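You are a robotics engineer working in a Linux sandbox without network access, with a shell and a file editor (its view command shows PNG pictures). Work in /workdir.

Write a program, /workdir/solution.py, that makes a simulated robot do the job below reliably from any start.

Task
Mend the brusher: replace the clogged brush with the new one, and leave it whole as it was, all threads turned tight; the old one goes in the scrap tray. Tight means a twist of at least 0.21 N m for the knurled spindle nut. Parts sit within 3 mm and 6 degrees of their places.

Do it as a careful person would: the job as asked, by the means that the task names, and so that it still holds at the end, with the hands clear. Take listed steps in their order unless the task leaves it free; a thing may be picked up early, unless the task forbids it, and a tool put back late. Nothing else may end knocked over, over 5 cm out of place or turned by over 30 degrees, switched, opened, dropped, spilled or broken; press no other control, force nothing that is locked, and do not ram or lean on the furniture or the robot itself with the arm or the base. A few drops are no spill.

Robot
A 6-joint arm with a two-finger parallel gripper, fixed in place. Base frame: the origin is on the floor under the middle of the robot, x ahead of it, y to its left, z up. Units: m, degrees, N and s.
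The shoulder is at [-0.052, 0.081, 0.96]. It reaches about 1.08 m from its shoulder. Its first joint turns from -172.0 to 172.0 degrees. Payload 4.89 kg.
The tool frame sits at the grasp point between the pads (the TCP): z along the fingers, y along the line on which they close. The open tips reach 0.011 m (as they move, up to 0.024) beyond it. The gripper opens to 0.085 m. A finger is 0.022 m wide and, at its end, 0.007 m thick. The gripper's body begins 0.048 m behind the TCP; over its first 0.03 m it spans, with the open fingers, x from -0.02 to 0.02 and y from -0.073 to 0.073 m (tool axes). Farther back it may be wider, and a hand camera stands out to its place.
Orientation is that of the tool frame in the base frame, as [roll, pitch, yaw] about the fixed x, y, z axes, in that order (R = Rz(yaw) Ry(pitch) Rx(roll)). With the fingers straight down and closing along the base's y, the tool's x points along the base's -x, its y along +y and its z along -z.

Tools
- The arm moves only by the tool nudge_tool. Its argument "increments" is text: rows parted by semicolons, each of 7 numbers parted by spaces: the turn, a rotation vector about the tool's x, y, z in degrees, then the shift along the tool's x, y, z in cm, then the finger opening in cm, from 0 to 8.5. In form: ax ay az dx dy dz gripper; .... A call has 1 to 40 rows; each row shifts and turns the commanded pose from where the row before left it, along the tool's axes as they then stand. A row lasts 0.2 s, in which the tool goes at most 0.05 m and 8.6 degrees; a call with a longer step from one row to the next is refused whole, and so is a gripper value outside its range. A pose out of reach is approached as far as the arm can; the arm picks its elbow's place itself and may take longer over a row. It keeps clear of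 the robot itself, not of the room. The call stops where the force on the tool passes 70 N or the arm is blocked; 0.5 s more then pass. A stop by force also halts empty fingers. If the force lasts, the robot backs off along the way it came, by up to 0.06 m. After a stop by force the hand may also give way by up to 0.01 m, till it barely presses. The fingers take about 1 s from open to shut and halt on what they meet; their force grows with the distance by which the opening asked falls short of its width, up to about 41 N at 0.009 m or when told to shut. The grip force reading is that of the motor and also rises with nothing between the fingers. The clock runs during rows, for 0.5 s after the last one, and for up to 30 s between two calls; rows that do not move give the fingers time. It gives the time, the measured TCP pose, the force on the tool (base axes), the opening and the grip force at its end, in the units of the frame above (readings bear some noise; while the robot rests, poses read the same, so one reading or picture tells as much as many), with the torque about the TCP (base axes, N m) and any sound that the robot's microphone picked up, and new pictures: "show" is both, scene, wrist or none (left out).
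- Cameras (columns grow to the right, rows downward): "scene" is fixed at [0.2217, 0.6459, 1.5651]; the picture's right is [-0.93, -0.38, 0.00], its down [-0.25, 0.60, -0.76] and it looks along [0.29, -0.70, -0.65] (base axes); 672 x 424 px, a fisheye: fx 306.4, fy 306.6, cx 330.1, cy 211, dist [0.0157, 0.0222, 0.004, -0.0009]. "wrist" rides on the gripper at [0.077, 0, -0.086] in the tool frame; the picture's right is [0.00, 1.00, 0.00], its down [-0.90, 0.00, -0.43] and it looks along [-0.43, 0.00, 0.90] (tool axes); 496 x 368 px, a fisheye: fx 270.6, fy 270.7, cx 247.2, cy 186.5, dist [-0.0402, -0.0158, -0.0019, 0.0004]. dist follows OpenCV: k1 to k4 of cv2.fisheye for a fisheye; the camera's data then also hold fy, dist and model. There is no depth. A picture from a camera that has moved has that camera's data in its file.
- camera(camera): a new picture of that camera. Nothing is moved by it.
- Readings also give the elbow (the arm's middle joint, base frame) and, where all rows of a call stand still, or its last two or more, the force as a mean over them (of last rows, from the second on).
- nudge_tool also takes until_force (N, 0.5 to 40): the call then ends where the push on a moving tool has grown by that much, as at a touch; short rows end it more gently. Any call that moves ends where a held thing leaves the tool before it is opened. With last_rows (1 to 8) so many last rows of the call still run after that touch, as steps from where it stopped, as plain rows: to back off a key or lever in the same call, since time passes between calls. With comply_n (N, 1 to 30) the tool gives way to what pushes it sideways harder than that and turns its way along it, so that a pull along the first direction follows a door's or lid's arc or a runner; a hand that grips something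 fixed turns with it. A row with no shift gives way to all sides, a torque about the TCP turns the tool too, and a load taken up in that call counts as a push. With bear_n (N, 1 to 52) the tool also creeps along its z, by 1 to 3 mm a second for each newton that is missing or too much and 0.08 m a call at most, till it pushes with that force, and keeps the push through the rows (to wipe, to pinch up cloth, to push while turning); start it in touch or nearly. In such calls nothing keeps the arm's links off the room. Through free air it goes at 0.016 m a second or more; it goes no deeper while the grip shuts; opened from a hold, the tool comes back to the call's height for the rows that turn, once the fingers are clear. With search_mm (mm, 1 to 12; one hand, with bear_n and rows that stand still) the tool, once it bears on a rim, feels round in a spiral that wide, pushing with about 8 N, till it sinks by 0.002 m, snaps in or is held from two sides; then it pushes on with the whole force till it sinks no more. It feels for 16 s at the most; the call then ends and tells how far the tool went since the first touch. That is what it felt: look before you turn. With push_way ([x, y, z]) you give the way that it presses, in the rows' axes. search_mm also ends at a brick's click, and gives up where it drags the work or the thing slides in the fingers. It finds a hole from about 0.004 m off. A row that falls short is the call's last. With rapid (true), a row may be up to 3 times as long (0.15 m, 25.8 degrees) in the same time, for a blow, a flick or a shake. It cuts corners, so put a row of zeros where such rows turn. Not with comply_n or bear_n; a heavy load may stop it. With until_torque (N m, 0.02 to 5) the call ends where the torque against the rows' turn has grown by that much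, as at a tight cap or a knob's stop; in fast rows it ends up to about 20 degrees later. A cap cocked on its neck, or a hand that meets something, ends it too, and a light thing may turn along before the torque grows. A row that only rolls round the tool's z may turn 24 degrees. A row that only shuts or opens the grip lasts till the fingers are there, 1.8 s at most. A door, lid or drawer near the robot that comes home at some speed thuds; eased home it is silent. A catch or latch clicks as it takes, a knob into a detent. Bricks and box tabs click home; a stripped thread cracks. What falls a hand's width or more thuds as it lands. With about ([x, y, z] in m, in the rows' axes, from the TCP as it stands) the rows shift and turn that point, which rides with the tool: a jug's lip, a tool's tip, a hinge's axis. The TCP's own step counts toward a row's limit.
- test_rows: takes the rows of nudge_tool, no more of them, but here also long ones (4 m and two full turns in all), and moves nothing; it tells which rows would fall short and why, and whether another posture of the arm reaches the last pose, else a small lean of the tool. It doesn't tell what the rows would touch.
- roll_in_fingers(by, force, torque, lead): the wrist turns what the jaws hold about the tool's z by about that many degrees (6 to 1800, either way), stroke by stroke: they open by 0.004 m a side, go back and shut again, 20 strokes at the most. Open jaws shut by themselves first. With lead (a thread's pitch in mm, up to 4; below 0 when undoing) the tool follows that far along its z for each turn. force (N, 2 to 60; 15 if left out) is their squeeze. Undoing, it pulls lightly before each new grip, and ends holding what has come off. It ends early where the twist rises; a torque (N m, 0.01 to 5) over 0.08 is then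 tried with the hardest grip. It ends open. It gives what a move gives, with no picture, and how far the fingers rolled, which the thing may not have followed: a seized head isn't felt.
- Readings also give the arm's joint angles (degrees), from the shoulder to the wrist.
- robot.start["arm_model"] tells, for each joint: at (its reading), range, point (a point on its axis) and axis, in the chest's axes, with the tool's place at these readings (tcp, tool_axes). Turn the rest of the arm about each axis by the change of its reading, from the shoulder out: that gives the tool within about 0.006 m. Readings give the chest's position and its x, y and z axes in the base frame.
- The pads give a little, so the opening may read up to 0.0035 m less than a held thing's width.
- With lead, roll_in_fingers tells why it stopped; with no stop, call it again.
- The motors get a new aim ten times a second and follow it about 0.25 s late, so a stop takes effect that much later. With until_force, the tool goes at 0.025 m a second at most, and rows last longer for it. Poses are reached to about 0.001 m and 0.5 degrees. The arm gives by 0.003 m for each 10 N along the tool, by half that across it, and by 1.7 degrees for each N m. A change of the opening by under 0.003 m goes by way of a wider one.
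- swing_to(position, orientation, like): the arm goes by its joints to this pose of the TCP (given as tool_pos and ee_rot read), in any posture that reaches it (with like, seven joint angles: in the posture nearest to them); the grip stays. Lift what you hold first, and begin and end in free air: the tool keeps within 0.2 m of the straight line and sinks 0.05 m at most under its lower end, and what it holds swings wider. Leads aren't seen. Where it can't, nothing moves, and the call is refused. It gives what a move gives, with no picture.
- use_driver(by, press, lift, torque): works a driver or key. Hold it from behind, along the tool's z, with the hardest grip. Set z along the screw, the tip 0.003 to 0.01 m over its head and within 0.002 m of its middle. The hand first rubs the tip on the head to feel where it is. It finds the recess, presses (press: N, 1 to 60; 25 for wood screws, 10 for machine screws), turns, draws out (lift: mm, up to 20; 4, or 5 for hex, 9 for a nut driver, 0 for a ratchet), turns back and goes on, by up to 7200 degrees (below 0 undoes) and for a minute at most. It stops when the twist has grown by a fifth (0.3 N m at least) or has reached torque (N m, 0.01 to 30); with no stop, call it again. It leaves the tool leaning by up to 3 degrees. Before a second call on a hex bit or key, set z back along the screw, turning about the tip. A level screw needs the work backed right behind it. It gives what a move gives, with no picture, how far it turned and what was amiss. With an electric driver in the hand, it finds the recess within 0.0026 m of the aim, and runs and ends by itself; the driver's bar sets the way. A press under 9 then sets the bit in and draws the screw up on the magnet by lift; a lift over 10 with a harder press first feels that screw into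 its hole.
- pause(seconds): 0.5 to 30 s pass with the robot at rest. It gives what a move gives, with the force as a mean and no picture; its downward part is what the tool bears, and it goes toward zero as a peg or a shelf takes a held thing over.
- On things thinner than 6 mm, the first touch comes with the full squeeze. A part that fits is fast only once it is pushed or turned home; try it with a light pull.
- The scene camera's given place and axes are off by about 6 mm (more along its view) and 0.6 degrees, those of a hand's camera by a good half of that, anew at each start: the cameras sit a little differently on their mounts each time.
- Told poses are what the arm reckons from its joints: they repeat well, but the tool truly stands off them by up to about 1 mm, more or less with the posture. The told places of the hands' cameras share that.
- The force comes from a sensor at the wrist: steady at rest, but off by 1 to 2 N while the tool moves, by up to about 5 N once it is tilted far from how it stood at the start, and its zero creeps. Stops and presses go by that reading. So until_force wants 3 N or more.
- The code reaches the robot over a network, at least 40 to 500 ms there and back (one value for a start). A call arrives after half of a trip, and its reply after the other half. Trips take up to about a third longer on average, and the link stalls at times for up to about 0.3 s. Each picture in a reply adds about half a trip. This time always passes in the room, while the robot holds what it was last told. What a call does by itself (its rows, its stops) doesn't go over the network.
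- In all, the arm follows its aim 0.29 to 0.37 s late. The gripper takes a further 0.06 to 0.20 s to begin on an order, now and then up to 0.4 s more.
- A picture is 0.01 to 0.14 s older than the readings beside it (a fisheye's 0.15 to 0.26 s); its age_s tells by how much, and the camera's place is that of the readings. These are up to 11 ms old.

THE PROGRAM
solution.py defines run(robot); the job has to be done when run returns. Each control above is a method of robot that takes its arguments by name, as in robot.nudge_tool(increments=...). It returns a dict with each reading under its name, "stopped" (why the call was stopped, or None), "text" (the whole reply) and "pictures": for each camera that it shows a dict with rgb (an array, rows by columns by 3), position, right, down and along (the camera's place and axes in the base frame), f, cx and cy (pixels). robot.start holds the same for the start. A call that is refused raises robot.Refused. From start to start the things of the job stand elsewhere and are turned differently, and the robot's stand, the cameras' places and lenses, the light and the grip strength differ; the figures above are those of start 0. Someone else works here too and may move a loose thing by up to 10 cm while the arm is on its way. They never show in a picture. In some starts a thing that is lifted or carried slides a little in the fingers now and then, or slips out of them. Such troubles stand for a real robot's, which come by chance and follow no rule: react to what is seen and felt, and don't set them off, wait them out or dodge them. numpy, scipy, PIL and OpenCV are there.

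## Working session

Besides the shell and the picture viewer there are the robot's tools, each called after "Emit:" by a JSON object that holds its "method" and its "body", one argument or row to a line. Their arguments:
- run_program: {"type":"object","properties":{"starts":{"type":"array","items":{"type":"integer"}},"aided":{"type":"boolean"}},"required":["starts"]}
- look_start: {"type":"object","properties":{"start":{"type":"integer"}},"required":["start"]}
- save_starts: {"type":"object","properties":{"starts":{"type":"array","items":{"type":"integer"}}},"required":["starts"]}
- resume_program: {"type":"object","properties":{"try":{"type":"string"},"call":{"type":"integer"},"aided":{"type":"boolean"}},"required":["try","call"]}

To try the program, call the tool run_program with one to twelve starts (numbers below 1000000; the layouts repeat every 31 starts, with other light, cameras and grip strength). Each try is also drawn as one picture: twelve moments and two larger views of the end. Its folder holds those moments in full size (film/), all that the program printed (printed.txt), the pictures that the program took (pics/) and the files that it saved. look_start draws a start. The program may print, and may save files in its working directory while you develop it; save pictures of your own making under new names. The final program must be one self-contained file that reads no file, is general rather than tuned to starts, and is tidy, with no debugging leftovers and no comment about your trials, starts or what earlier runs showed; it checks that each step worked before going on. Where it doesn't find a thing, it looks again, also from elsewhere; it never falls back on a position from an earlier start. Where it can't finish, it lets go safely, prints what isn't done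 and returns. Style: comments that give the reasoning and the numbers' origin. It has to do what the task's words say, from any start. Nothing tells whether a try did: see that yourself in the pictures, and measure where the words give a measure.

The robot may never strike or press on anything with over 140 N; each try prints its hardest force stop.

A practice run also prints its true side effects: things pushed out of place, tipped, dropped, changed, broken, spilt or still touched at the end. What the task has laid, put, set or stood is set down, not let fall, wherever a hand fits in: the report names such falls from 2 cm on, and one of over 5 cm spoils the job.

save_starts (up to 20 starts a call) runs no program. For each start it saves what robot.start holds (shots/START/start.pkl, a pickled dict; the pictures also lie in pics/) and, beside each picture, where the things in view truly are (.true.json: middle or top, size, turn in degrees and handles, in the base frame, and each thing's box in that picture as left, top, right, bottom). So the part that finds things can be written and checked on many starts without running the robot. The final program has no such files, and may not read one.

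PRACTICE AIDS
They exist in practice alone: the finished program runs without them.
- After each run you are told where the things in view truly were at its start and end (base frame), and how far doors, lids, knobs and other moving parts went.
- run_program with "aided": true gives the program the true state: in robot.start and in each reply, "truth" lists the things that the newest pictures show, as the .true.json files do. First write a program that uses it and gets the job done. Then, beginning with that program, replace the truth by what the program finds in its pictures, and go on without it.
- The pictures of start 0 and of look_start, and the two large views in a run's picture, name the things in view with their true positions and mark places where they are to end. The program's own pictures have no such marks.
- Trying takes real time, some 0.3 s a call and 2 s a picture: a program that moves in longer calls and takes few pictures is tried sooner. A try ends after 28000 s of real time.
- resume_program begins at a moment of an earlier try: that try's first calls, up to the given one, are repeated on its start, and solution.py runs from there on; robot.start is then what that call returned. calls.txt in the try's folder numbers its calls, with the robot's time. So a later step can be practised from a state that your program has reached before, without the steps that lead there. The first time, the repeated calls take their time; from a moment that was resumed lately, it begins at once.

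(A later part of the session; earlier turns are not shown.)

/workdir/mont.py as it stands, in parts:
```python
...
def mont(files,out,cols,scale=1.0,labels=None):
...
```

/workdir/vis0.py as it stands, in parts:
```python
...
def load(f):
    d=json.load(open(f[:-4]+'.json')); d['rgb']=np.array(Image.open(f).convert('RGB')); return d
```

```bash
cd /workdir && cat src/main.py | tail -n +451
```

```text
    def __init__(self, robot):
        self.robot, self.arm = robot, Arm(robot)
        self.spindle = None                     # the middle of its tip
        self.stack = [OLD_BRUSH, FLANGE, NUT]   # what is on the spindle
        self.seen = {}                          # where each loose part lay last
        self.tray = None
        self.held = None
        self.in_hand = None                     # the held part's top in the tool frame
        self.held_tilt = 0.0                    # the hand's tilt at which the held part is level

    @property
    def bench(self):
        return self.spindle[2] - NUT_OVER_BENCH

    @property
    def outward(self):
        return self.arm.outward(self.spindle)

    def seat(self, part):
        return self.spindle - part.seat * UP

    def near_spindle(self, ahead, left):
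        """A place on the bench, as the robot sees it from the spindle."""
        return at_height(self.spindle + ahead * way(self.outward) + left * way(self.outward + 90), self.bench)

    # ---- finding the spindle

    def spot_brusher(self):
        """Yield rough places of the nut: first from the start's pictures, then from a look round."""
        arm, pictures = self.arm, self.robot.start["pictures"]
        home = arm.place
        yield find_brusher(arm.look(pictures["wrist"]))
        yield find_brusher(View(pictures["scene"]))
        # Drawn in to 0.45 from the robot's axis, the hand can turn and tilt clear of the room.
        lookout = home - max(apart(home, arm.base) - 0.45, 0) * way(arm.outward(home))
        for turn in (0, 45, 90, -45, -90):
            arm.move(lookout)
            arm.move(lookout, arm.outward(lookout) + turn, 15)
            yield find_brusher(arm.look())
            yield find_brusher(View(self.robot.camera(camera="scene")["pictures"]["scene"]))

    def solve_spindle(self, sightings, height=None):
        """Fit the spindle's place and the camera's mount to all sightings (view, pixel, its error in px).
        Returns the worst miss in units of those errors."""
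        spread = np.array([0.003] * 3 + [np.radians(0.35)] * 3)    # the mount's stated error

        def misses(x):
            out = [x[3:] / spread, [0.0 if height is None else (x[2] - height) / 0.0003]]
            for view, pixel, error in sightings:
                view.remount(x[3:])
                out.append((view.project(x[:3]) - pixel) / error)
            return np.concatenate(out)

        fit = least_squares(misses, np.r_[self.spindle, self.arm.mount], x_scale=0.001)
        self.spindle, self.arm.mount = fit.x[:3], fit.x[3:]
        return abs(fit.fun).max()

    def measure_spindle(self, rough, height):
        """Close in on the nut and measure it. Returns whether all that was seen and felt agrees."""
        arm, self.spindle, sightings = self.arm, rough, []
        heading = self.outward
        # Two views from the start's height, which is known to be free, give the distance.
        for side in (-0.08, 0.08):
            arm.move(arm.within_reach(at_height(self.near_spindle(-0.11, side), height)), heading, 0, speed=0.15)
            view = arm.look()
            top = find_brusher(view)
            if top is None:
                return False
            sightings.append((view, view.project(top), 3.0))
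            self.spindle = top
        if self.solve_spindle(sightings) > 3:
            return False
        # A mounting error turns with the hand and the spindle doesn't: three headings tell them apart.
        for over, turn in ((0.11, 0), (HOVER, 0), (HOVER, -120), (HOVER, 120)):
            arm.move(arm.within_reach(self.spindle + over * UP))
            arm.turn_to(heading + turn)
            arm.wait(0.5)
            view = arm.look()
            top = find_part(view, NUT, self.spindle, 0.03)
            if top is None:
                return False
            sightings.append((view, view.project(top), 0.8))
            self.solve_spindle(sightings)
        # Only a touch tells the nut's height from the camera's.
        arm.turn_to(heading)
        arm.fingers(0.0)
        arm.move(self.spindle + (TIP + 0.015) * UP, heading, 0)
        touched = arm.feel(self.spindle[2] + TIP - 0.015)
        worst = self.solve_spindle(sightings, arm.place[2] - TIP) if touched else np.inf
        arm.move(self.spindle + TRAVEL * UP)
        arm.fingers(OPEN)
        return worst < 4

    def find_spindle(self):
        height = self.arm.place[2]
        for rough in self.spot_brusher():
            if rough is not None:
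                if self.measure_spindle(rough, height):
                    return
                self.arm.mount = np.zeros(6)
                self.arm.move(at_height(self.arm.within_reach(at_height(self.arm.place, height)), height))
        raise GaveUp("the brusher was not found")

    # ---- finding loose things

    def rise(self):
        """Straight up to the travelling height."""
        arm, z = self.arm, self.spindle[2] + TRAVEL
        if arm.aim[2] < z - 0.002:
            arm.move(at_height(arm.aim, z), speed=0.1)

    def go_over(self, place, heading, tilt=0.0):
        self.rise()
        self.arm.move(at_height(place, self.spindle[2] + TRAVEL), heading, tilt)
        self.check_held()

    def look_down(self, place):
        """A view from the travelling height with `place` in its middle, and the held part masked."""
        arm = self.arm
        lookout = arm.within_reach(at_height(place, self.spindle[2] + TRAVEL))
        self.go_over(lookout, arm.outward(lookout), self.held_tilt if self.held else 0.0)
        view = arm.look()
        if self.held:
            top, rim = self.held_top(), (self.held.radius + 0.004) * way(np.arange(0.0, 360.0, 20.0))
            view.hide(np.vstack([top + rim / 2, top + rim - self.held.height / 2 * UP, top + rim - self.held.height * UP]))
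        return view

    def lookouts(self, last):
        """Where a thing was last, then a tour of the bench on both sides of the brusher."""
        tour = [self.near_spindle(ahead, left) for ahead, left in
                ((-0.05, 0.0), (0.0, -0.2), (-0.15, -0.2), (-0.18, 0.0), (-0.15, 0.2), (0.0, 0.2), (0.0, 0.35), (0.0, -0.33))]
        return tour if last is None else [last] + sorted(tour, key=lambda place: apart(place, last))

    def floor_under(self, place):
        in_tray = self.tray is not None and self.tray.beyond_rim(place) < 0
        return self.bench + TRAY_FLOOR * in_tray

    def spot_loose(self, view, part, middle, within):
        top = find_part(view, part, at_height(middle, self.floor_under(middle) + part.height), within)
        if top is not None and self.floor_under(top) != self.floor_under(middle):
            top = find_part(view, part, at_height(top, self.floor_under(top) + part.height), 0.01)
        # What shows farther back than this is a drawing on the leaflet.
        return None if top is None or (top - self.spindle) @ way(self.outward) > 0.17 else top

    def find_loose(self, part):
        for place in self.lookouts(self.seen.get(part)):
            top = self.spot_loose(self.look_down(place), part, place, 0.3)
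            if top is not None:
                self.seen[part] = top
                return top
        raise GaveUp(f"the {part.name} was not found")

    def find_tray(self):
        for place in self.lookouts(self.tray and self.tray.middle):
            tray = find_tray(self.look_down(place), at_height(place, self.bench), 0.35)
            if tray is not None:
                self.tray = tray
                return tray
        raise GaveUp("the scrap tray was not found")

    def free_spot(self, part):
        """Bare bench near the brusher, on the robot's side, with room for the part and the open fingers."""
        for ahead, left in ((-0.11, 0.0), (-0.11, -0.15), (-0.11, 0.15)):
            middle = self.near_spindle(ahead, left)
            grid, room = bare_bench(self.look_down(middle), middle, 0.25)
            for other, place in self.seen.items():    # flange and pale bristles pass for bench
                if other is not part:
                    room = np.minimum(room, apart(grid, place) - other.radius)
            distance = apart(grid, self.spindle)
            usable = (room > part.radius + 0.03) & (distance > 0.12) & ((grid - self.spindle) @ way(self.outward) < 0)
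            if usable.any():
                merit = np.where(usable, np.minimum(room, part.radius + 0.05) - 0.3 * distance, -np.inf)
                return grid[np.unravel_index(merit.argmax(), merit.shape)]
        raise GaveUp(f"no free place for the {part.name}")

    # ---- handling

    def clearance(self, place, heading, tilt, part):
        """The least distance from the hand's outline to the brusher, the tray's rim and the other parts."""
        finger = part.width / 2 + 0.016
        outline = np.vstack([corners((-0.011, 0.011), (-finger, finger), (TIP, 0.0)),                  # fingers
                             corners((-0.02, 0.0, 0.02), (-0.055, 0.055), (-0.02,)),                   # knuckles
                             corners((-0.02, 0.0, 0.02), (-0.073, 0.073), (-0.048,)),                  # linkage
                             corners((-0.058, 0.1), (-0.025, 0.0, 0.025), (-0.08,))])                  # housing, camera
        points = place + outline @ tool_axes(heading, tilt).T
        posts = [(self.spindle, radius, self.spindle[2] - depth)                                       # stack, body, plate
                 for radius, depth in ((0.037, 0.0), (0.058, 0.06), (0.075, NUT_OVER_BENCH - 0.01))]
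        posts += [(top, other.radius, top[2]) for other, top in self.seen.items() if other is not part]
        gaps = [np.maximum(apart(points, middle) - radius, points[:, 2] - top) for middle, radius, top in posts]
        if self.tray is not None:
            gaps.append(np.maximum(abs(self.tray.beyond_rim(points)), points[:, 2] - self.bench - TRAY_HEIGHT))
        return np.min(gaps)

    def posture(self, top, part, tilts=(0, 4, 8, 12, 16)):
        """Heading and tilt for handling a part at `top`: in reach, clear, and as upright and outward as may be."""
        place, outward = top + part.hold * UP, self.arm.outward(top)
        options = [(max(0.02 - self.clearance(place, outward + turn, tilt, part), 0) + 0.0015 * tilt + 0.00005 * abs(turn),
                    outward + turn, tilt)
                   for tilt in tilts for turn in range(-135, 136, 15)
                   if self.arm.reaches(at_height(top, self.spindle[2] + TRAVEL), outward + turn, tilt)]
        if not options or self.clearance(place, *min(options)[1:], part) < 0:
            raise GaveUp(f"the hand can't get at the {part.name}'s place")
        return min(options)[1:]

    def held_top(self):
        return self.arm.place + self.arm.axes @ self.in_hand

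    def check_held(self):
        if self.held and not self.arm.holds(self.held):
            raise Mishap(f"the {self.held.name} slipped out")

    def grasp(self, part, top, heading, tilt=0.0):
        """From just above the part: go down round it and shut the fingers."""
        arm = self.arm
        place = top + (part.hold + 0.011 * np.sin(np.radians(tilt))) * UP - part.hold * np.tan(np.radians(tilt)) * way(heading)
        arm.fingers(part.width + 0.016)
        arm.move(at_height(place, top[2] + TIP + 0.008), heading, tilt)
        if arm.feel(place[2], 5.0, 0.003) and arm.place[2] > place[2] + 0.002:
            raise Mishap(f"the fingers met something on the way down to the {part.name}")
        arm.fingers(part.width - SQUEEZE)
        if not arm.holds(part):
            raise Mishap(f"the fingers missed the {part.name}")
        self.held, self.held_tilt = part, tilt
        self.in_hand = arm.axes.T @ (top - arm.place) * [1, 0, 1]    # the shutting fingers centre it along y

    def release(self):
        self.arm.fingers(self.held.width + 0.016)
        self.held = None
        self.rise()
        self.arm.fingers(OPEN)

    def pick_up(self, part):
        """Take a loose part, looking again from over it and from close by, as it may just have been moved."""
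        arm = self.arm
        top = self.find_loose(part)
        heading, tilt = self.posture(top, part)
        self.go_over(top, heading, tilt)
        for z in (self.spindle[2] + TRAVEL, top[2] + HOVER):
            if z < arm.aim[2] - 0.01:
                arm.fingers(part.width + 0.025)
                arm.move(at_height(top, z), heading, tilt, speed=0.1)
            top = self.spot_loose(arm.look(), part, top, 0.012)
            if top is None:
                raise Mishap(f"the {part.name} is no longer where it was")
        self.seen[part] = top
        self.grasp(part, top, heading, tilt)
        self.rise()
        self.check_held()

    def set_down(self, spot):
        """Lower the held part onto the surface at `spot` until it bears, and let go."""
        arm, part = self.arm, self.held
        top = spot + part.height * UP
        heading, tilt = self.posture(top, part, [self.held_tilt])
        place = top - tool_axes(heading, tilt) @ self.in_hand
        self.go_over(place, heading, tilt)
        arm.move(at_height(place, spot[2] + TIP + TRAY_HEIGHT + 0.015), heading, tilt, speed=0.1)
        self.check_held()
        if not arm.feel(place[2] - 0.008) or arm.place[2] > place[2] + 0.012:
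            raise Mishap(f"the {part.name} didn't come down where it should")
        self.check_held()
        self.seen[part] = top
        self.release()

    def park(self):
        self.set_down(self.free_spot(self.held))

    # ---- taking apart

    def pulls_free(self):
        """Pull the held nut up by 0.003: on the thread it stays, and the arm gives instead."""
        arm = self.arm
        start, before = arm.aim, arm.place[2]
        arm._follow([(start + min(k, 2) * 0.0015 * UP, arm.aim_axes) for k in range(1, 5)])
        free = arm.place[2] - before > 0.0015
        if not free:
            arm._follow([(start, arm.aim_axes)] * 2)
        return free

    def stroke(self, angle, **options):
        """Turn the nut, following its pitch. Returns whether the stroke was cut short."""
        stopped = self.arm.roll(angle, angle / 360 * PITCH, **options)
        if stopped and "torque" not in stopped:
            raise Mishap(stopped)
        return bool(stopped)

    def fresh_grip(self, heading):
        """Let go of the threaded nut, wind the wrist back and grip again, square and on the spindle's axis."""
        arm = self.arm
        arm.fingers(NUT.width + 0.012)
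        arm.turn_to(heading)
        arm.move(at_height(self.spindle, arm.aim[2]), heading, 0)
        arm.fingers(NUT.width - SQUEEZE)
        if not arm.holds(NUT):
            raise Mishap("the fingers missed the nut")

    def unscrew(self):
        for _ in range(12):    # the thread is 6 turns long, which makes 8 strokes
            self.stroke(-2 * SWING)
            if self.pulls_free():
                return
            self.fresh_grip(self.outward - SWING)
        raise GaveUp("the nut doesn't come off")

    def take_off(self, part):
        arm = self.arm
        heading = self.outward - SWING * (part is NUT)
        self.go_over(self.spindle, self.outward)
        if colour_fit(arm.look(), part, self.seat(part)) < 0.5:
            raise Mishap(f"the {part.name} doesn't show on the spindle")
        arm.turn_to(heading)
        self.grasp(part, self.seat(part), heading)
        if part is NUT:
            self.unscrew()
        if arm.feel(self.spindle[2] + part.hold + part.height + 0.01, 20.0, 0.004):
            raise Mishap(f"the {part.name} sticks on the spindle")
        self.stack.remove(part)
        self.rise()
        self.check_held()

    def remove(self, part):
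        """Nut and flange go on the bench."""
        if part in self.stack:
            self.take_off(part)
        if self.held:
            self.park()
        self.find_loose(part)

    def scrap(self, part):
        """The old brush goes in the tray."""
        if part in self.stack:
            self.take_off(part)
        elif not self.held and self.floor_under(self.find_loose(part)) == self.bench:
            self.pick_up(part)
        if self.held:
            self.find_tray()
            self.set_down(self.find_tray().middle + TRAY_FLOOR * UP)
        if self.find_tray().beyond_rim(self.find_loose(part)) > 0.005 - part.radius:
            raise Mishap(f"the {part.name} is not in the tray")

    # ---- putting together

    def bring_over_spindle(self, part, heading):
        """Hold the part level and true over the spindle, and return the TCP's place for it to sit on the tip."""
        arm = self.arm
        if not self.held:
            self.pick_up(part)
        self.go_over(self.spindle, self.outward, self.held_tilt)
        arm.move(arm.aim, heading, self.held_tilt)
        expected = self.held_top()
        top = find_part(arm.look(), part, expected, 0.015)
        if self.held_tilt or top is None or apart(top, expected) > 0.0015:
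            self.park()
            raise Mishap(f"the {part.name} needs a fresh grip")
        self.in_hand = arm.axes.T @ (top - arm.place)
        place = self.spindle + part.height * UP - tool_axes(heading) @ self.in_hand
        for over in (0.012, 0.008):
            arm.move(place + over * UP, heading, 0)
        self.check_held()
        return place

    def fit(self, part):
        """Slide brush or flange down the spindle to its seat."""
        arm = self.arm
        place = self.bring_over_spindle(part, self.outward)
        seated = place[2] - part.height - part.seat
        arm.feel(seated - 0.005, 5.0)
        self.check_held()
        if abs(arm.place[2] - seated) > 0.0025:
            raise Mishap(f"the {part.name} stops {1000 * (arm.place[2] - seated):.0f} mm over its seat")
        self.stack.append(part)
        del self.seen[part]
        self.release()
        if colour_fit(arm.look(), part, self.seat(part)) < 0.5:
            raise Mishap(f"the {part.name} doesn't show on the spindle")

    def screw_on(self, part):
        arm = self.arm
        heading = self.outward + SWING
        place = self.bring_over_spindle(NUT, heading)
        seated = place[2] - NUT.height
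        arm.feel(place[2] - 0.01)
        self.check_held()
        self.stroke(2 * SWING)
        if self.pulls_free():
            raise Mishap("the nut doesn't take the thread")
        self.stack.append(NUT)
        del self.seen[NUT]
        for _ in range(12):
            self.fresh_grip(heading)
            if self.stroke(2 * SWING, step=24.0 if arm.place[2] > seated + 0.003 else 8.0, until_torque=0.12):
                break
        self.tighten()
        self.release()

    def tighten(self):
        arm = self.arm
        self.fresh_grip(self.outward + SWING)
        twists = []
        while len(twists) < 40 and sum(twist >= 0.35 for twist in twists) < 3:
            self.stroke(4.0)
            twists.append(arm.reading["ft_torque"][2])
        print(twists)

    # ---- the whole

    def recover(self, part):
        arm = self.arm
        arm.wait(1.0)
        if self.held and not arm.holds(self.held):
            self.seen[self.held] = at_height(arm.place, self.bench + self.held.height)
            self.held = None
        if not self.held:
            arm.fingers(part.width + 0.016)
        self.rise()
        if not self.held:
            arm.fingers(OPEN)

    def keep_trying(self, step, part):
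        for _ in range(8):
            try:
                return step(part)
            except Mishap as mishap:
                print(f"Trying again: {mishap}.")
                self.recover(part)
        raise GaveUp(f"too many mishaps with the {part.name}")

    def do(self):
        self.find_spindle()
        self.find_loose(NEW_BRUSH)
        self.find_tray()
        for step, part in ((self.remove, NUT), (self.remove, FLANGE), (self.scrap, OLD_BRUSH),
                           (self.fit, NEW_BRUSH), (self.fit, FLANGE), (self.screw_on, NUT)):
            self.keep_trying(step, part)
        self.look_down(self.near_spindle(-0.1, 0.0))


def run(robot):
    job = Job(robot)
    try:
        job.do()
        print("Done.")
    except (GaveUp, Mishap, robot.Refused) as trouble:
        print(f"Not done: {trouble}.")
```

```bash
cd /workdir && cat src/shim.py build.sh tmp/replay.py tmp/exp.py mont.py; ls runs; ls runs/013_start0 runs/014*; ls tmp
```

```text
# ======================= practice shim (not part of the final program)
import traceback as _tb, pickle as _pk
_LOG = []
_NAMES = {'knurled spindle nut': 'nut', 'clamp flange': 'fl', 'clogged brush': 'old', 'new brush': 'new', 'scrap tray': 'tray'}
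class _Robot:
    def __init__(s, r): s.r = r; s.start = r.start; s.Refused = r.Refused; s.n = 0; s.t = 0; s.last = r.start; s.truth = {}
    def __getattr__(s, name):
        f = getattr(s.r, name)
        def g(**k):
            s.n += 1
            out = f(**k)
            if 'tool_pos' in out: s.last = out
            r = s.last
            if name == 'camera':
                ch = []
                for t in out.get('truth', []):
                    if t['name'] in _NAMES:
                        v = (t.get('centre') or t.get('top'), t.get('yaw'), t.get('tilt'))
                        if s.truth.get(t['name']) != v: ch.append(f"{_NAMES[t['name']]} {v[0]} y{v[1]} t{v[2]}")
                        s.truth[t['name']] = v
                print(f"  #{s.n} pic", '; '.join(ch))
            else:
                o = {a: b for a, b in k.items() if a != 'increments'}
                snd = [l for l in out['text'].split('\n') if 'sound' in l or 'heard' in l or 'micro' in l]
                print(f"  #{s.n} t={r['clock']} n={k.get('increments', '').count(';') + 1} {o or ''} p={r['tool_pos']} e={r['ee_rot']} F={r['force']} T={r['ft_torque']} g={r['finger_gap']}/{r['finger_force']} j6={r['joint angles'][-1]}", (out['stopped'] or '')[:110], snd or '')
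            return out
        return g
def _short(x):
    if isinstance(x, Part): return x.name
    if isinstance(x, Tray): return f'tray{np.round(x.middle, 4)}'
    if isinstance(x, np.ndarray): return str(np.round(x, 4))
    if isinstance(x, (float, np.floating)): return f'{x:.4f}'
    if isinstance(x, tuple): return '(' + ','.join(map(_short, x)) + ')'
    if isinstance(x, (View, list, Job)): return ''
    return str(x)
def _trace(owner, name, pre=False):
    f = getattr(owner, name) if not isinstance(owner, dict) else owner[name]
    def g(*a, **k):
        if pre: print('>>', name, *map(_short, a))
        out = f(*a, **k)
        if not pre: print('<<', name, *map(_short, a), '->', _short(out))
        if name == 'solve_spindle': print('   spindle', np.round(a[0].spindle, 4), 'mount', np.round(a[0].arm.mount[:3] * 1000, 1), np.round(np.degrees(a[0].arm.mount[3:]), 2))
        return out
    if isinstance(owner, dict): owner[name] = g
    else: setattr(owner, name, g)
for _n in ('find_brusher', 'find_part', 'find_tray'): _trace(globals(), _n)
for _n in ('solve_spindle', 'posture', 'free_spot', 'pulls_free'): _trace(Job, _n)
for _n in ('remove', 'scrap', 'fit', 'screw_on', 'tighten', 'pick_up', 'set_down', 'recover', 'grasp', 'take_off', 'bring_over_spindle'):
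    if hasattr(Job, _n): _trace(Job, _n, True)
_run = run
def run(robot):
    try: _run(_Robot(robot))
    except Exception: print('CRASH', _tb.format_exc())
#!/bin/sh
cd /workdir; cat src/main.py src/shim.py "$@" > solution.py; python3 -c "import ast;ast.parse(open('solution.py').read())"
import sys,re,glob,json,numpy as np,pickle
sys.path[:0]=['/workdir','/workdir/src']
import main
from main import *
from vis0 import load
from mont import mont
def frames(run):
    """yield dict(call,file,arm,view,lines after)"""
    L=open(f'/workdir/runs/{run}/printed.txt').read().split('\n')
    fs=sorted(glob.glob(f'/workdir/runs/{run}/pics/*.png')); fs=[f for f in fs if not f.split('/')[-1].startswith('000_')]
    st=int(run.split('start')[1])%31
    class R: start=pickle.load(open(f'/workdir/shots/{st}/start.pkl','rb'))
    R.start=dict(R.start); R.start['pictures']={'wrist':load(f'/workdir/runs/{run}/pics/000_wrist.png')}
    arm=Arm(R); k=0; spindle=None
    for i,l in enumerate(L):
        m=re.search(r'p=(\[.*?\]) e=(\[.*?\]).* g=([\d.]+)',l)
        if m: arm.reading={'tool_pos':eval(m[1]),'ee_rot':eval(m[2]),'finger_gap':float(m[3])}
        m=re.match(r'   spindle \[(.*?)\] mount \[(.*?)\] \[(.*?)\]',l)
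        if m: spindle=np.array(m[1].split(),float); arm.mount=np.r_[np.array(m[2].split(),float)/1000,np.radians(np.array(m[3].split(),float))]
        m=re.match(r'\s+#(\d+) pic',l)
        if m:
            f=fs[k];k+=1
            if 'wrist' in f: yield dict(call=int(m[1]),file=f,arm=arm,get=lambda f=f: arm.look(load(f)),line=l,next=L[i+1],spindle=spindle)
PARTS={p.name:p for p in (NUT,FLANGE,OLD_BRUSH,NEW_BRUSH)}
def _run(robot):
    job=Job(robot); job.find_spindle(); arm=job.arm
    s=job.spindle.copy(); out=[]
    print('RES spindle',s)
    for turn in (-150,-90,-30,30,90,150,0):
        h=job.outward+turn
        arm.move(s+HOVER*UP); arm.turn_to(h); arm.move(s+HOVER*UP,h,0)
        v=arm.look(); t=find_part(v,NUT,s,0.02)
        job.grasp(NUT,s,h); p0=arm.aim.copy(); arm.wait(1.0)
        F=np.array(arm.reading['force']); p=arm.place; A=arm.axes
        v=arm.look(); t2=find_part(v,NUT,s,0.02)
        arm.fingers(0.045); arm.wait(0.5); job.held=None
        F0=np.array(arm.reading['force'])
        print('RES',turn,'vis',np.round((t-s)[:2]*1000,1),'open',np.round((arm.place-s)[:2]*1000,1),'shut',np.round((p-s)[:2]*1000,1),'along y',np.round((p-s)@A[:,1]*1000,2),'y',np.round(A[:2,1],2),'dF',np.round(F-F0,1),'inhand',None if t2 is None else np.round(A.T@(t2-p)*1000,1),np.round((t2-s)[:2]*1000,1))
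    arm.move(s+TRAVEL*UP)
import sys
from PIL import Image, ImageDraw
def mont(files,out,cols,scale=1.0,labels=None):
    ims=[Image.open(f).convert('RGB') if isinstance(f,str) else Image.fromarray(f) for f in files]
    w=int(max(i.width for i in ims)*scale);h=int(max(i.height for i in ims)*scale)
    rows=(len(ims)+cols-1)//cols
    M=Image.new('RGB',(w*cols,h*rows))
    for k,i in enumerate(ims):
        i=i.resize((int(i.width*scale),int(i.height*scale)),Image.LANCZOS)
        ImageDraw.Draw(i).text((3,3),str(labels[k]) if labels else str(k),fill=(255,255,0))
        M.paste(i,((k%cols)*w,(k//cols)*h))
    M.save(out)
if __name__=='__main__':
    mont(sys.argv[4:],sys.argv[1],int(sys.argv[2]),float(sys.argv[3]))
002_start1
004_start0
005_start0
006_start0
007_start0
008_start0
009_start0
010_start0
011_start1
011_start10
011_start13
011_start15
011_start18
011_start2
011_start21
011_start4
011_start5
011_start6
011_start8
011_start9
012_start0
013_start0
013_start1
014_start0
014_start1
014_start13
runs/013_start0:
calls.txt
film
film.png
pics
printed.txt
solution.py

runs/014_start0:
calls.txt
film
film.png
pics
printed.txt
solution.py

runs/014_start1:
calls.txt
film
film.png
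pics
printed.txt
solution.py

runs/014_start13:
calls.txt
film
film.png
pics
printed.txt
solution.py
a.png
a.py
b.png
exp.py
m.png
replay.py
s.png
s1.png
t1.py
t2.py
t3.py
t4.py
t5.py
t6.py
w.png
w1.png
w2.png
```

```bash
cd /workdir && cat tmp/t6.py tmp/t5.py; grep RES runs/014_start*/printed.txt; cat vis0.py; cat start0/pics/000_wrist.json; python3 -c "
import pickle
s=pickle.load(open('shots/0/start.pkl','rb'))
print(s.keys()); print({k:v for k,v in s['pictures']['wrist'].items() if k!='rgb'}); print(s['text'])"
```

```text
from replay import *
ims=[];lab=[]
def scores(view,part,middle,within):
    step=0.001
    grid = level_grid(middle, within + 0.025, step)
    flat = cv2.GaussianBlur(view.sample(view.rgb, grid), (0, 0), 0.7)
    gx, gy = (cv2.Sobel(flat, cv2.CV_32F, *order, scale=0.125) for order in ((1, 0), (0, 1)))
    out=[]
    for grain in (0.03,0.012):
        weight = (view.sample(view.clear, grid) > 0.99) / ((gx * gx + gy * gy).sum(2) + grain ** 2)
        c, s = (gx * gx - gy * gy).sum(2) * weight, (2 * gx * gy).sum(2) * weight
        x, y, _ = np.moveaxis(level_grid(np.zeros(3), 0.023, step), 2, 0)
        d = 2 * np.arctan2(y, x); ms=[]
        for radius in (BORE, part.rim):
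            band = np.exp(-0.5 * ((np.hypot(x, y) - radius) / 0.0006) ** 2); band /= band.sum()
            ms.append(np.maximum(cv2.filter2D(c, -1, band * np.cos(d))+ cv2.filter2D(s, -1, band * np.sin(d)), 0))
        m=np.sqrt(ms[0]*ms[1])*(apart(grid, middle) <= within); ps=peaks(m,0,9,2); p=ps[0]
        out.append(f'{ms[0][p]:.2f} {ms[1][p]:.2f} ={m[p]:.2f} 2nd {m[ps[1]] if len(ps)>1 else 0:.2f} c{colour_fit(view,part,grid[p]):.2f} {np.round((grid[p]-middle)[:2]*1000)}')
    return out
for run in ('013_start0','013_start1','014_start0','014_start13'):
    n=0
    for fr in frames(run):
        arm=fr['arm']; g=arm.reading['finger_gap']
        if g<0.041 and n<7:
            n+=1
            part=NUT if g<0.033 else FLANGE if g>0.0372 else OLD_BRUSH if 'old' in fr['line'] else NEW_BRUSH
            v=fr['get'](); mid=arm.place+arm.axes[:,2]*part.hold
            print(run,fr['call'],part.name,scores(v,part,mid,0.015))
            gr=level_grid(mid,0.04,0.0003); im=np.clip(v.sample(v.rgb,gr)*250,0,255)*(0.6+0.4*v.sample(v.clear,gr))[...,None]+ (1-v.sample(v.clear,gr))[...,None]*[40,0,40]
            ims.append(im.astype(np.uint8));lab.append(f"{run} {fr['call']}")
mont(ims,'/workdir/tmp/m.png',7,1,lab)
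import sys,re,glob,json,numpy as np
sys.path[:0]=['/workdir','/workdir/src']
from main import *
from vis0 import load
from mont import mont
run=sys.argv[1]
L=open(f'runs/{run}/printed.txt').read().split('\n')
fs=sorted(glob.glob(f'runs/{run}/pics/*wrist.png'))[1:]
k=0;ims=[]
for l in L:
    m=re.search(r'p=(\[.*?\]) e=(\[.*?\]).* g=([\d.]+)',l)
    if m: p=np.array(eval(m[1]));R=Rotation.from_euler('xyz',eval(m[2]),degrees=True).as_matrix();g=float(m[3])
    if re.match(r'\s+#\d+ pic',l):
        d=load(fs[k]);k+=1; v=View(d)
        print(fs[k-1][-13:-10],g,np.round(R.T@(v.place-p)*1000,2),np.round(v.axes[2]@R,4),np.round(v.axes[0]@R,4))
        if g<0.033: ims.append(d['rgb'][170:320,170:330].copy()); ims[-1][:,77]=(0,255,0)
mont(ims,'tmp/m.png',4,2.5)
runs/014_start0/printed.txt:RES spindle [0.67088777 0.45929944 0.8835074 ]
runs/014_start0/printed.txt:RES -150 vis [0.6 0. ] open [-0.1 -0.1] shut [-0.1 -0.1] along y -0.02 y [ 0.84 -0.54] dF [-2.1  2.1  0.9] inhand [ 0.2  0.5 10.8] [ 0.5 -0.2]
runs/014_start0/printed.txt:RES -90 vis [0.4 0.2] open [-0.2  0.3] shut [-0.6  0.1] along y -0.46 y [0.89 0.45] dF [-0.7 -1.   0.7] inhand [-0.8  0.9  9.8] [ 0.6 -0.1]
runs/014_start0/printed.txt:RES -30 vis [0.4 0.4] open [ 0.3 -0.6] shut [ 0.3 -0.5] along y -0.55 y [0.05 1.  ] dF [-1.6 -3.4 -0.2] inhand [-0.   1.1 10. ] [0.4 0.5]
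runs/014_start0/printed.txt:RES 30 vis [-0.2  0.2] open [ 0.  -0.2] shut [ 0.  -0.3] along y -0.16 y [-0.84  0.55] dF [ 0.7  0.4 -0.1] inhand [-0.7  0.5 10.2] [-0.1  0.6]
runs/014_start0/printed.txt:    print('RES',turn,'vis',np.round((t-s)[:2]*1000,1),'open',np.round((arm.place-s)[:2]*1000,1),'shut',np.round((p-s)[:2]*1000,1),'along y',np.round((p-s)@A[:,1]*1000,2),'y',np.round(A[:2,1],2),'dF',np.round(F-F0,1),'inhand',None if t2 is None else np.round(A.T@(t2-p)*1000,1),np.round((t2-s)[:2]*1000,1))
runs/014_start1/printed.txt:RES spindle [0.77476068 0.42282866 0.88290269]
runs/014_start1/printed.txt:RES -150 vis [-0.1 -0.1] open [-0.3 -0. ] shut [ 0.6 -1. ] along y 1.17 y [ 0.78 -0.62] dF [ 2.6 -2.1  0.4] inhand [ 0.1 -0.7  9.4] [ 0.2 -0.5]
runs/014_start1/printed.txt:RES -90 vis [-0.3 -0.1] open [1.5 0.5] shut [1.5 0.5] along y 1.67 y [0.93 0.36] dF [ 4.9  3.1 -0.5] inhand [-0.3 -1.8  9.5] [ 0.  -0.5]
runs/014_start1/printed.txt:RES -30 vis [-0.1  0.1] open [0.3 0.3] shut [0.3 0.3] along y 0.32 y [0.15 0.99] dF [ 1.1  0.4 -0.2] inhand [-0.  -0.5 10.5] [ 0.3 -0.2]
runs/014_start1/printed.txt:RES 30 vis [-0.1 -0.3] open [0.3 0.1] shut [ 1.1 -0.2] along y -1.03 y [-0.78  0.62] dF [ 2.8 -1.7  0.9] inhand [0.3 0.9 9.9] [0.3 0.1]
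runs/014_start1/printed.txt:RES 90 vis [-0.2  0.1] open [1.3 0.9] shut [1.3 0.9] along y -1.6 y [-0.93 -0.36] dF [ 3.6  1.3 -0.4] inhand [-0.4  1.4 10.3] [-0.1  0.8]
runs/014_start1/printed.txt:RES 150 vis [-0.3  0.2] open [0.  0.6] shut [0.  0.6] along y -0.55 y [-0.15 -0.99] dF [ 0.1  1.9 -1.5] inhand [-0.8  0.8 10.5] [-0.9 -0.1]
runs/014_start1/printed.txt:RES 0 vis [0.1 0.1] open [ 0.  -0.6] shut [ 0.  -0.6] along y -0.55 y [-0.37  0.93] dF [ 0.  -1.1 -0.1] inhand [-0.4  0.4  9.9] [ 0.3 -0.1]
runs/014_start13/printed.txt:RES spindle [0.70594642 0.42387624 0.88299456]
runs/014_start13/printed.txt:RES -150 vis [ 0.1 -0.1] open [0.7 0. ] shut [0.7 0. ] along y 0.51 y [ 0.8 -0.6] dF [ 0.2 -1.2  1.4] inhand [-0.7 -0.2 10.2] [ 0.1 -0.4]
runs/014_start13/printed.txt:RES -90 vis [ 0.3 -0.1] open [-0.6  0.1] shut [-0.6  0.1] along y -0.56 y [0.92 0.4 ] dF [-1.1 -0.4  0.5] inhand [-0.7  0.8 10.6] [ 0.3 -0.2]
runs/014_start13/printed.txt:RES -30 vis [ 0.1 -0.2] open [ 0.1 -1.2] shut [ 0.1 -1.1] along y -1.08 y [0.12 0.99] dF [-1.3 -3.5 -0.3] inhand [ 0.   1.2 10.3] [0.1 0.1]
runs/014_start13/printed.txt:RES 30 vis [-0.2 -0.1] open [0.5 0.4] shut [ 0.2 -0.5] along y -0.44 y [-0.8  0.6] dF [ 2.8 -1.8  0. ] inhand [-0.2  0.1 10. ] [ 0.2 -0.3]
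runs/014_start13/printed.txt:RES 90 vis [0.1 0.1] open [-0.5 -0.6] shut [-0.5 -0.6] along y 0.71 y [-0.92 -0.4 ] dF [-1.6  0.3  0.5] inhand [-0.6 -0.9 10.7] [0.1 0.4]
runs/014_start13/printed.txt:RES 150 vis [-0.  -0.1] open [-0.1 -0.1] shut [-0.3 -0.9] along y 0.96 y [-0.11 -0.99] dF [-0.4 -1.4  0.2] inhand [ 0.1 -1.   9.7] [-0.2  0. ]
runs/014_start13/printed.txt:RES 0 vis [-0.1 -0.2] open [ 0.4 -0.9] shut [ 0.4 -0.9] along y -0.94 y [-0.4   0.92] dF [ 1.6 -2.6  1. ] inhand [-0.3  0.6 10.2] [ 0.3 -0.2]
import numpy as np, cv2, pickle, json, glob
from PIL import Image
class View:
    def __init__(s,pic):
        s.rgb=pic['rgb'].astype(np.float32); s.c=np.array(pic['position'],float)
        A=np.array([pic['right'],pic['down'],pic['along']],float)
        u,_,vt=np.linalg.svd(A); s.A=u@vt
        s.f=np.array([pic['f'],pic['fy']]); s.o=np.array([pic['cx'],pic['cy']]); s.k=np.array(pic['dist'])
    def proj(s,P):
        q=(P-s.c)@s.A.T; r=np.hypot(q[...,0],q[...,1])+1e-12; t=np.arctan2(r,q[...,2]); t2=t*t
        td=t*(1+t2*(s.k[0]+t2*(s.k[1]+t2*(s.k[2]+t2*s.k[3]))))
        return q[...,:2]*(td/r)[...,None]*s.f+s.o
    def top(s,c,half,res):
        g=np.arange(-half,half+res/2,res); X,Y=np.meshgrid(c[0]+g,c[1]+g)
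        uv=s.proj(np.stack([X,Y,np.full_like(X,c[2])],-1)).astype(np.float32)
        return cv2.remap(s.rgb,uv[...,0],uv[...,1],cv2.INTER_CUBIC)
def load(f):
    d=json.load(open(f[:-4]+'.json')); d['rgb']=np.array(Image.open(f).convert('RGB')); return d
{"position": [0.1806, 0.499, 1.2476], "right": [0.0006, 1.0, 0.0019], "down": [0.9023, -0.0014, 0.4312], "along": [0.4312, 0.0015, -0.9023], "f": 270.6, "cx": 247.2, "cy": 186.5, "fy": 270.7, "dist": [-0.0402, -0.0158, -0.0019, 0.0004], "model": "fisheye", "age_s": 0.241}dict_keys(['stopped', 'text', 'clock', 'tool_pos', 'ee_rot', 'force', 'ft_torque', 'finger_gap', 'finger_force', 'joint angles', 'elbow', 'chest position', 'chest axes', 'pictures', 'arm_model'])
{'position': array([0.1806, 0.499 , 1.2476]), 'right': array([6.0e-04, 1.0e+00, 1.9e-03]), 'down': array([ 0.9023, -0.0014,  0.4312]), 'along': array([ 0.4312,  0.0015, -0.9023]), 'f': 270.6, 'cx': 247.2, 'cy': 186.5, 'fy': 270.7, 'dist': array([-0.0402, -0.0158, -0.0019,  0.0004]), 'model': 'fisheye', 'age_s': 0.241}
clock: 0.0
tool_pos: [0.2566, 0.4984, 1.1613]
ee_rot: [179.9, 0.0, 180.0]
force: [0.0, 0.0, 0.0]
ft_torque: [0.0, 0.0, 0.0]
finger_gap: 0.0853
finger_force: 0.1
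joint angles: [54.0, 3.6, 0.0, 83.6, 87.3, 90.0, 54.0]
elbow: [0.0701, 0.026, 1.3839]
chest position: [-0.0002, 0.0001, 0.96]
chest axes: [[1.0, 0.0, 0.0], [0.0, 1.0, 0.0], [0.0, 0.0, 1.0]]
```

View /workdir/runs/013_start0/film.png

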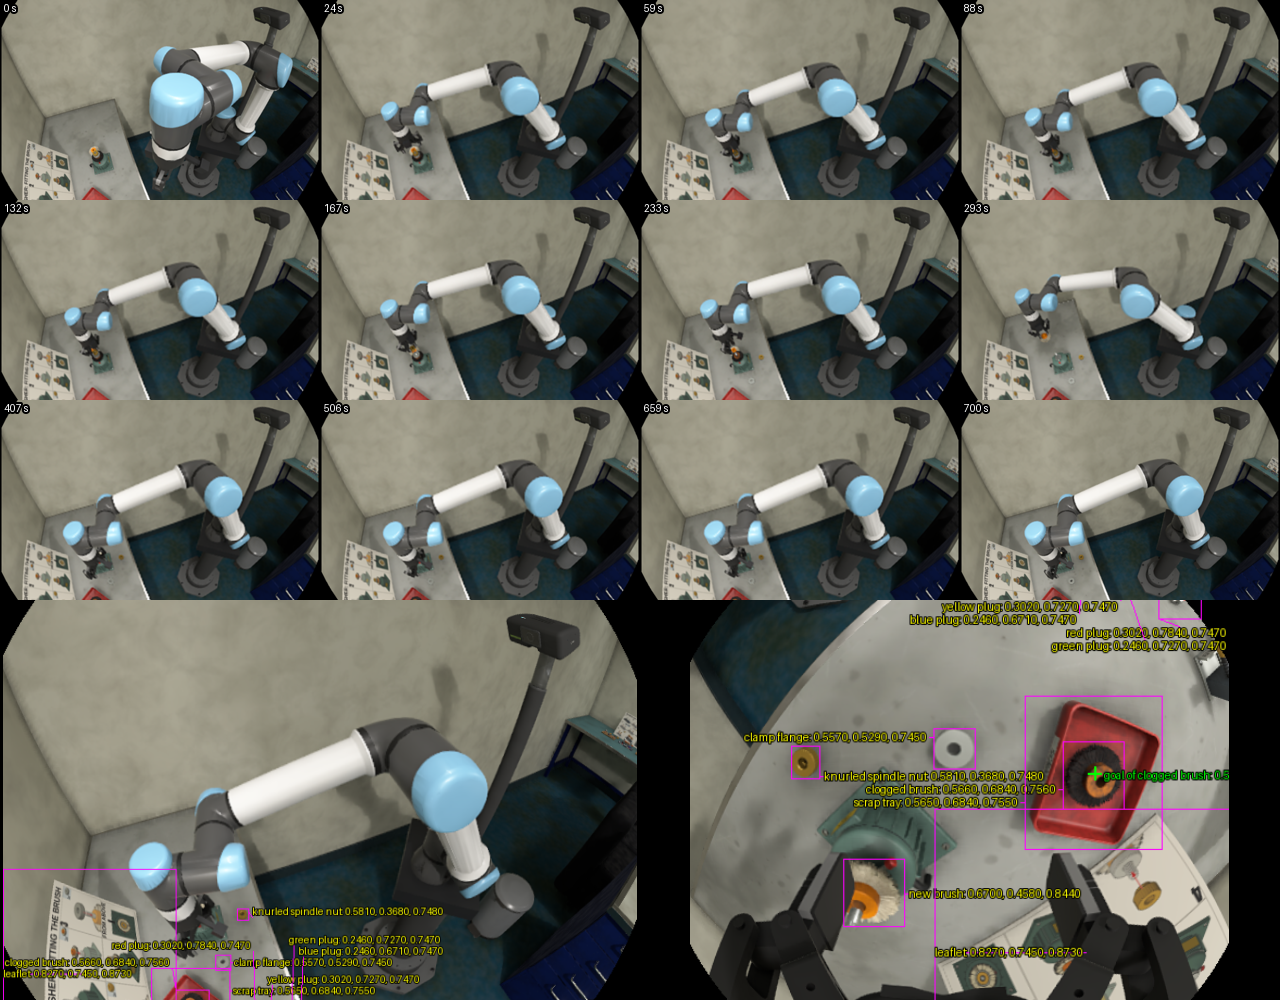

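```bash
cd /workdir && ls *.png tmp/*.png start0/pics; ls runs/013_start0/pics | head -50; python3 - <<'E'
import json
for t in json.load(open('shots/0/pics/000_scene.true.json')): print(t)
E
```

```text
tmp/a.png
tmp/b.png
tmp/m.png
tmp/s.png
tmp/s1.png
tmp/w.png
tmp/w1.png
tmp/w2.png

start0/pics:
000_scene.json
000_scene.png
000_wrist.json
000_wrist.png
000_scene.json
000_scene.png
000_wrist.json
000_wrist.png
002_wrist.json
002_wrist.png
005_wrist.json
005_wrist.png
008_wrist.json
008_wrist.png
012_wrist.json
012_wrist.png
017_wrist.json
017_wrist.png
022_wrist.json
022_wrist.png
032_wrist.json
032_wrist.png
035_wrist.json
035_wrist.png
037_wrist.json
037_wrist.png
114_wrist.json
114_wrist.png
124_wrist.json
124_wrist.png
126_wrist.json
126_wrist.png
136_wrist.json
136_wrist.png
145_wrist.json
145_wrist.png
147_wrist.json
147_wrist.png
157_wrist.json
157_wrist.png
159_wrist.json
159_wrist.png
168_wrist.json
168_wrist.png
170_wrist.json
170_wrist.png
172_wrist.json
172_wrist.png
175_wrist.json
175_wrist.png
178_wrist.json
178_wrist.png
187_wrist.json
187_wrist.png
time_s
thingsls: cannot access '*.png': No such file or directory
```

```bash
cd /workdir && cat shots/0/pics/000_scene.true.json | head -c 3000; python3 - <<'E'
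import sys; sys.path[:0]=['.']
from mont import mont
mont(['runs/013_start0/pics/005_wrist.png','runs/013_start0/pics/008_wrist.png','runs/013_start0/pics/037_wrist.png','runs/013_start0/pics/032_wrist.png'],'tmp/m.png',2,1.6)
E
```

```text
{"time_s": 0.0, "things": [{"name": "new brush", "centre": [0.773, 0.413, 0.752], "size": [0.071, 0.071, 0.024], "yaw": -49.0, "tilt": 0, "foot_top_z": [0.74, 0.764], "box": [184, 309, 208, 332]}, {"name": "clamp flange", "centre": [0.67, 0.458, 0.861], "size": [0.04, 0.038, 0.01], "yaw": -45.0, "tilt": 0, "foot_top_z": [0.856, 0.866], "box": [193, 320, 210, 337]}, {"name": "knurled spindle nut", "centre": [0.67, 0.458, 0.874], "size": [0.032, 0.03, 0.017], "yaw": -45.0, "tilt": 0, "foot_top_z": [0.866, 0.883], "box": [192, 318, 207, 332]}, {"name": "clogged brush", "centre": [0.67, 0.458, 0.844], "size": [0.071, 0.071, 0.024], "yaw": -45.0, "tilt": 0, "foot_top_z": [0.832, 0.856], "box": [190, 318, 218, 345]}, {"name": "scrap tray", "top": [0.565, 0.684, 0.744], "size": [0.13, 0.11], "yaw": -6.0}, {"name": "blue plug", "centre": [0.246, 0.671, 0.747], "size": [0.014, 0.016, 0.044], "yaw": -45.0, "tilt": 90, "foot_top_z": [0.74, 0.754], "box": [313, 476, 323, 493]}]}
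```

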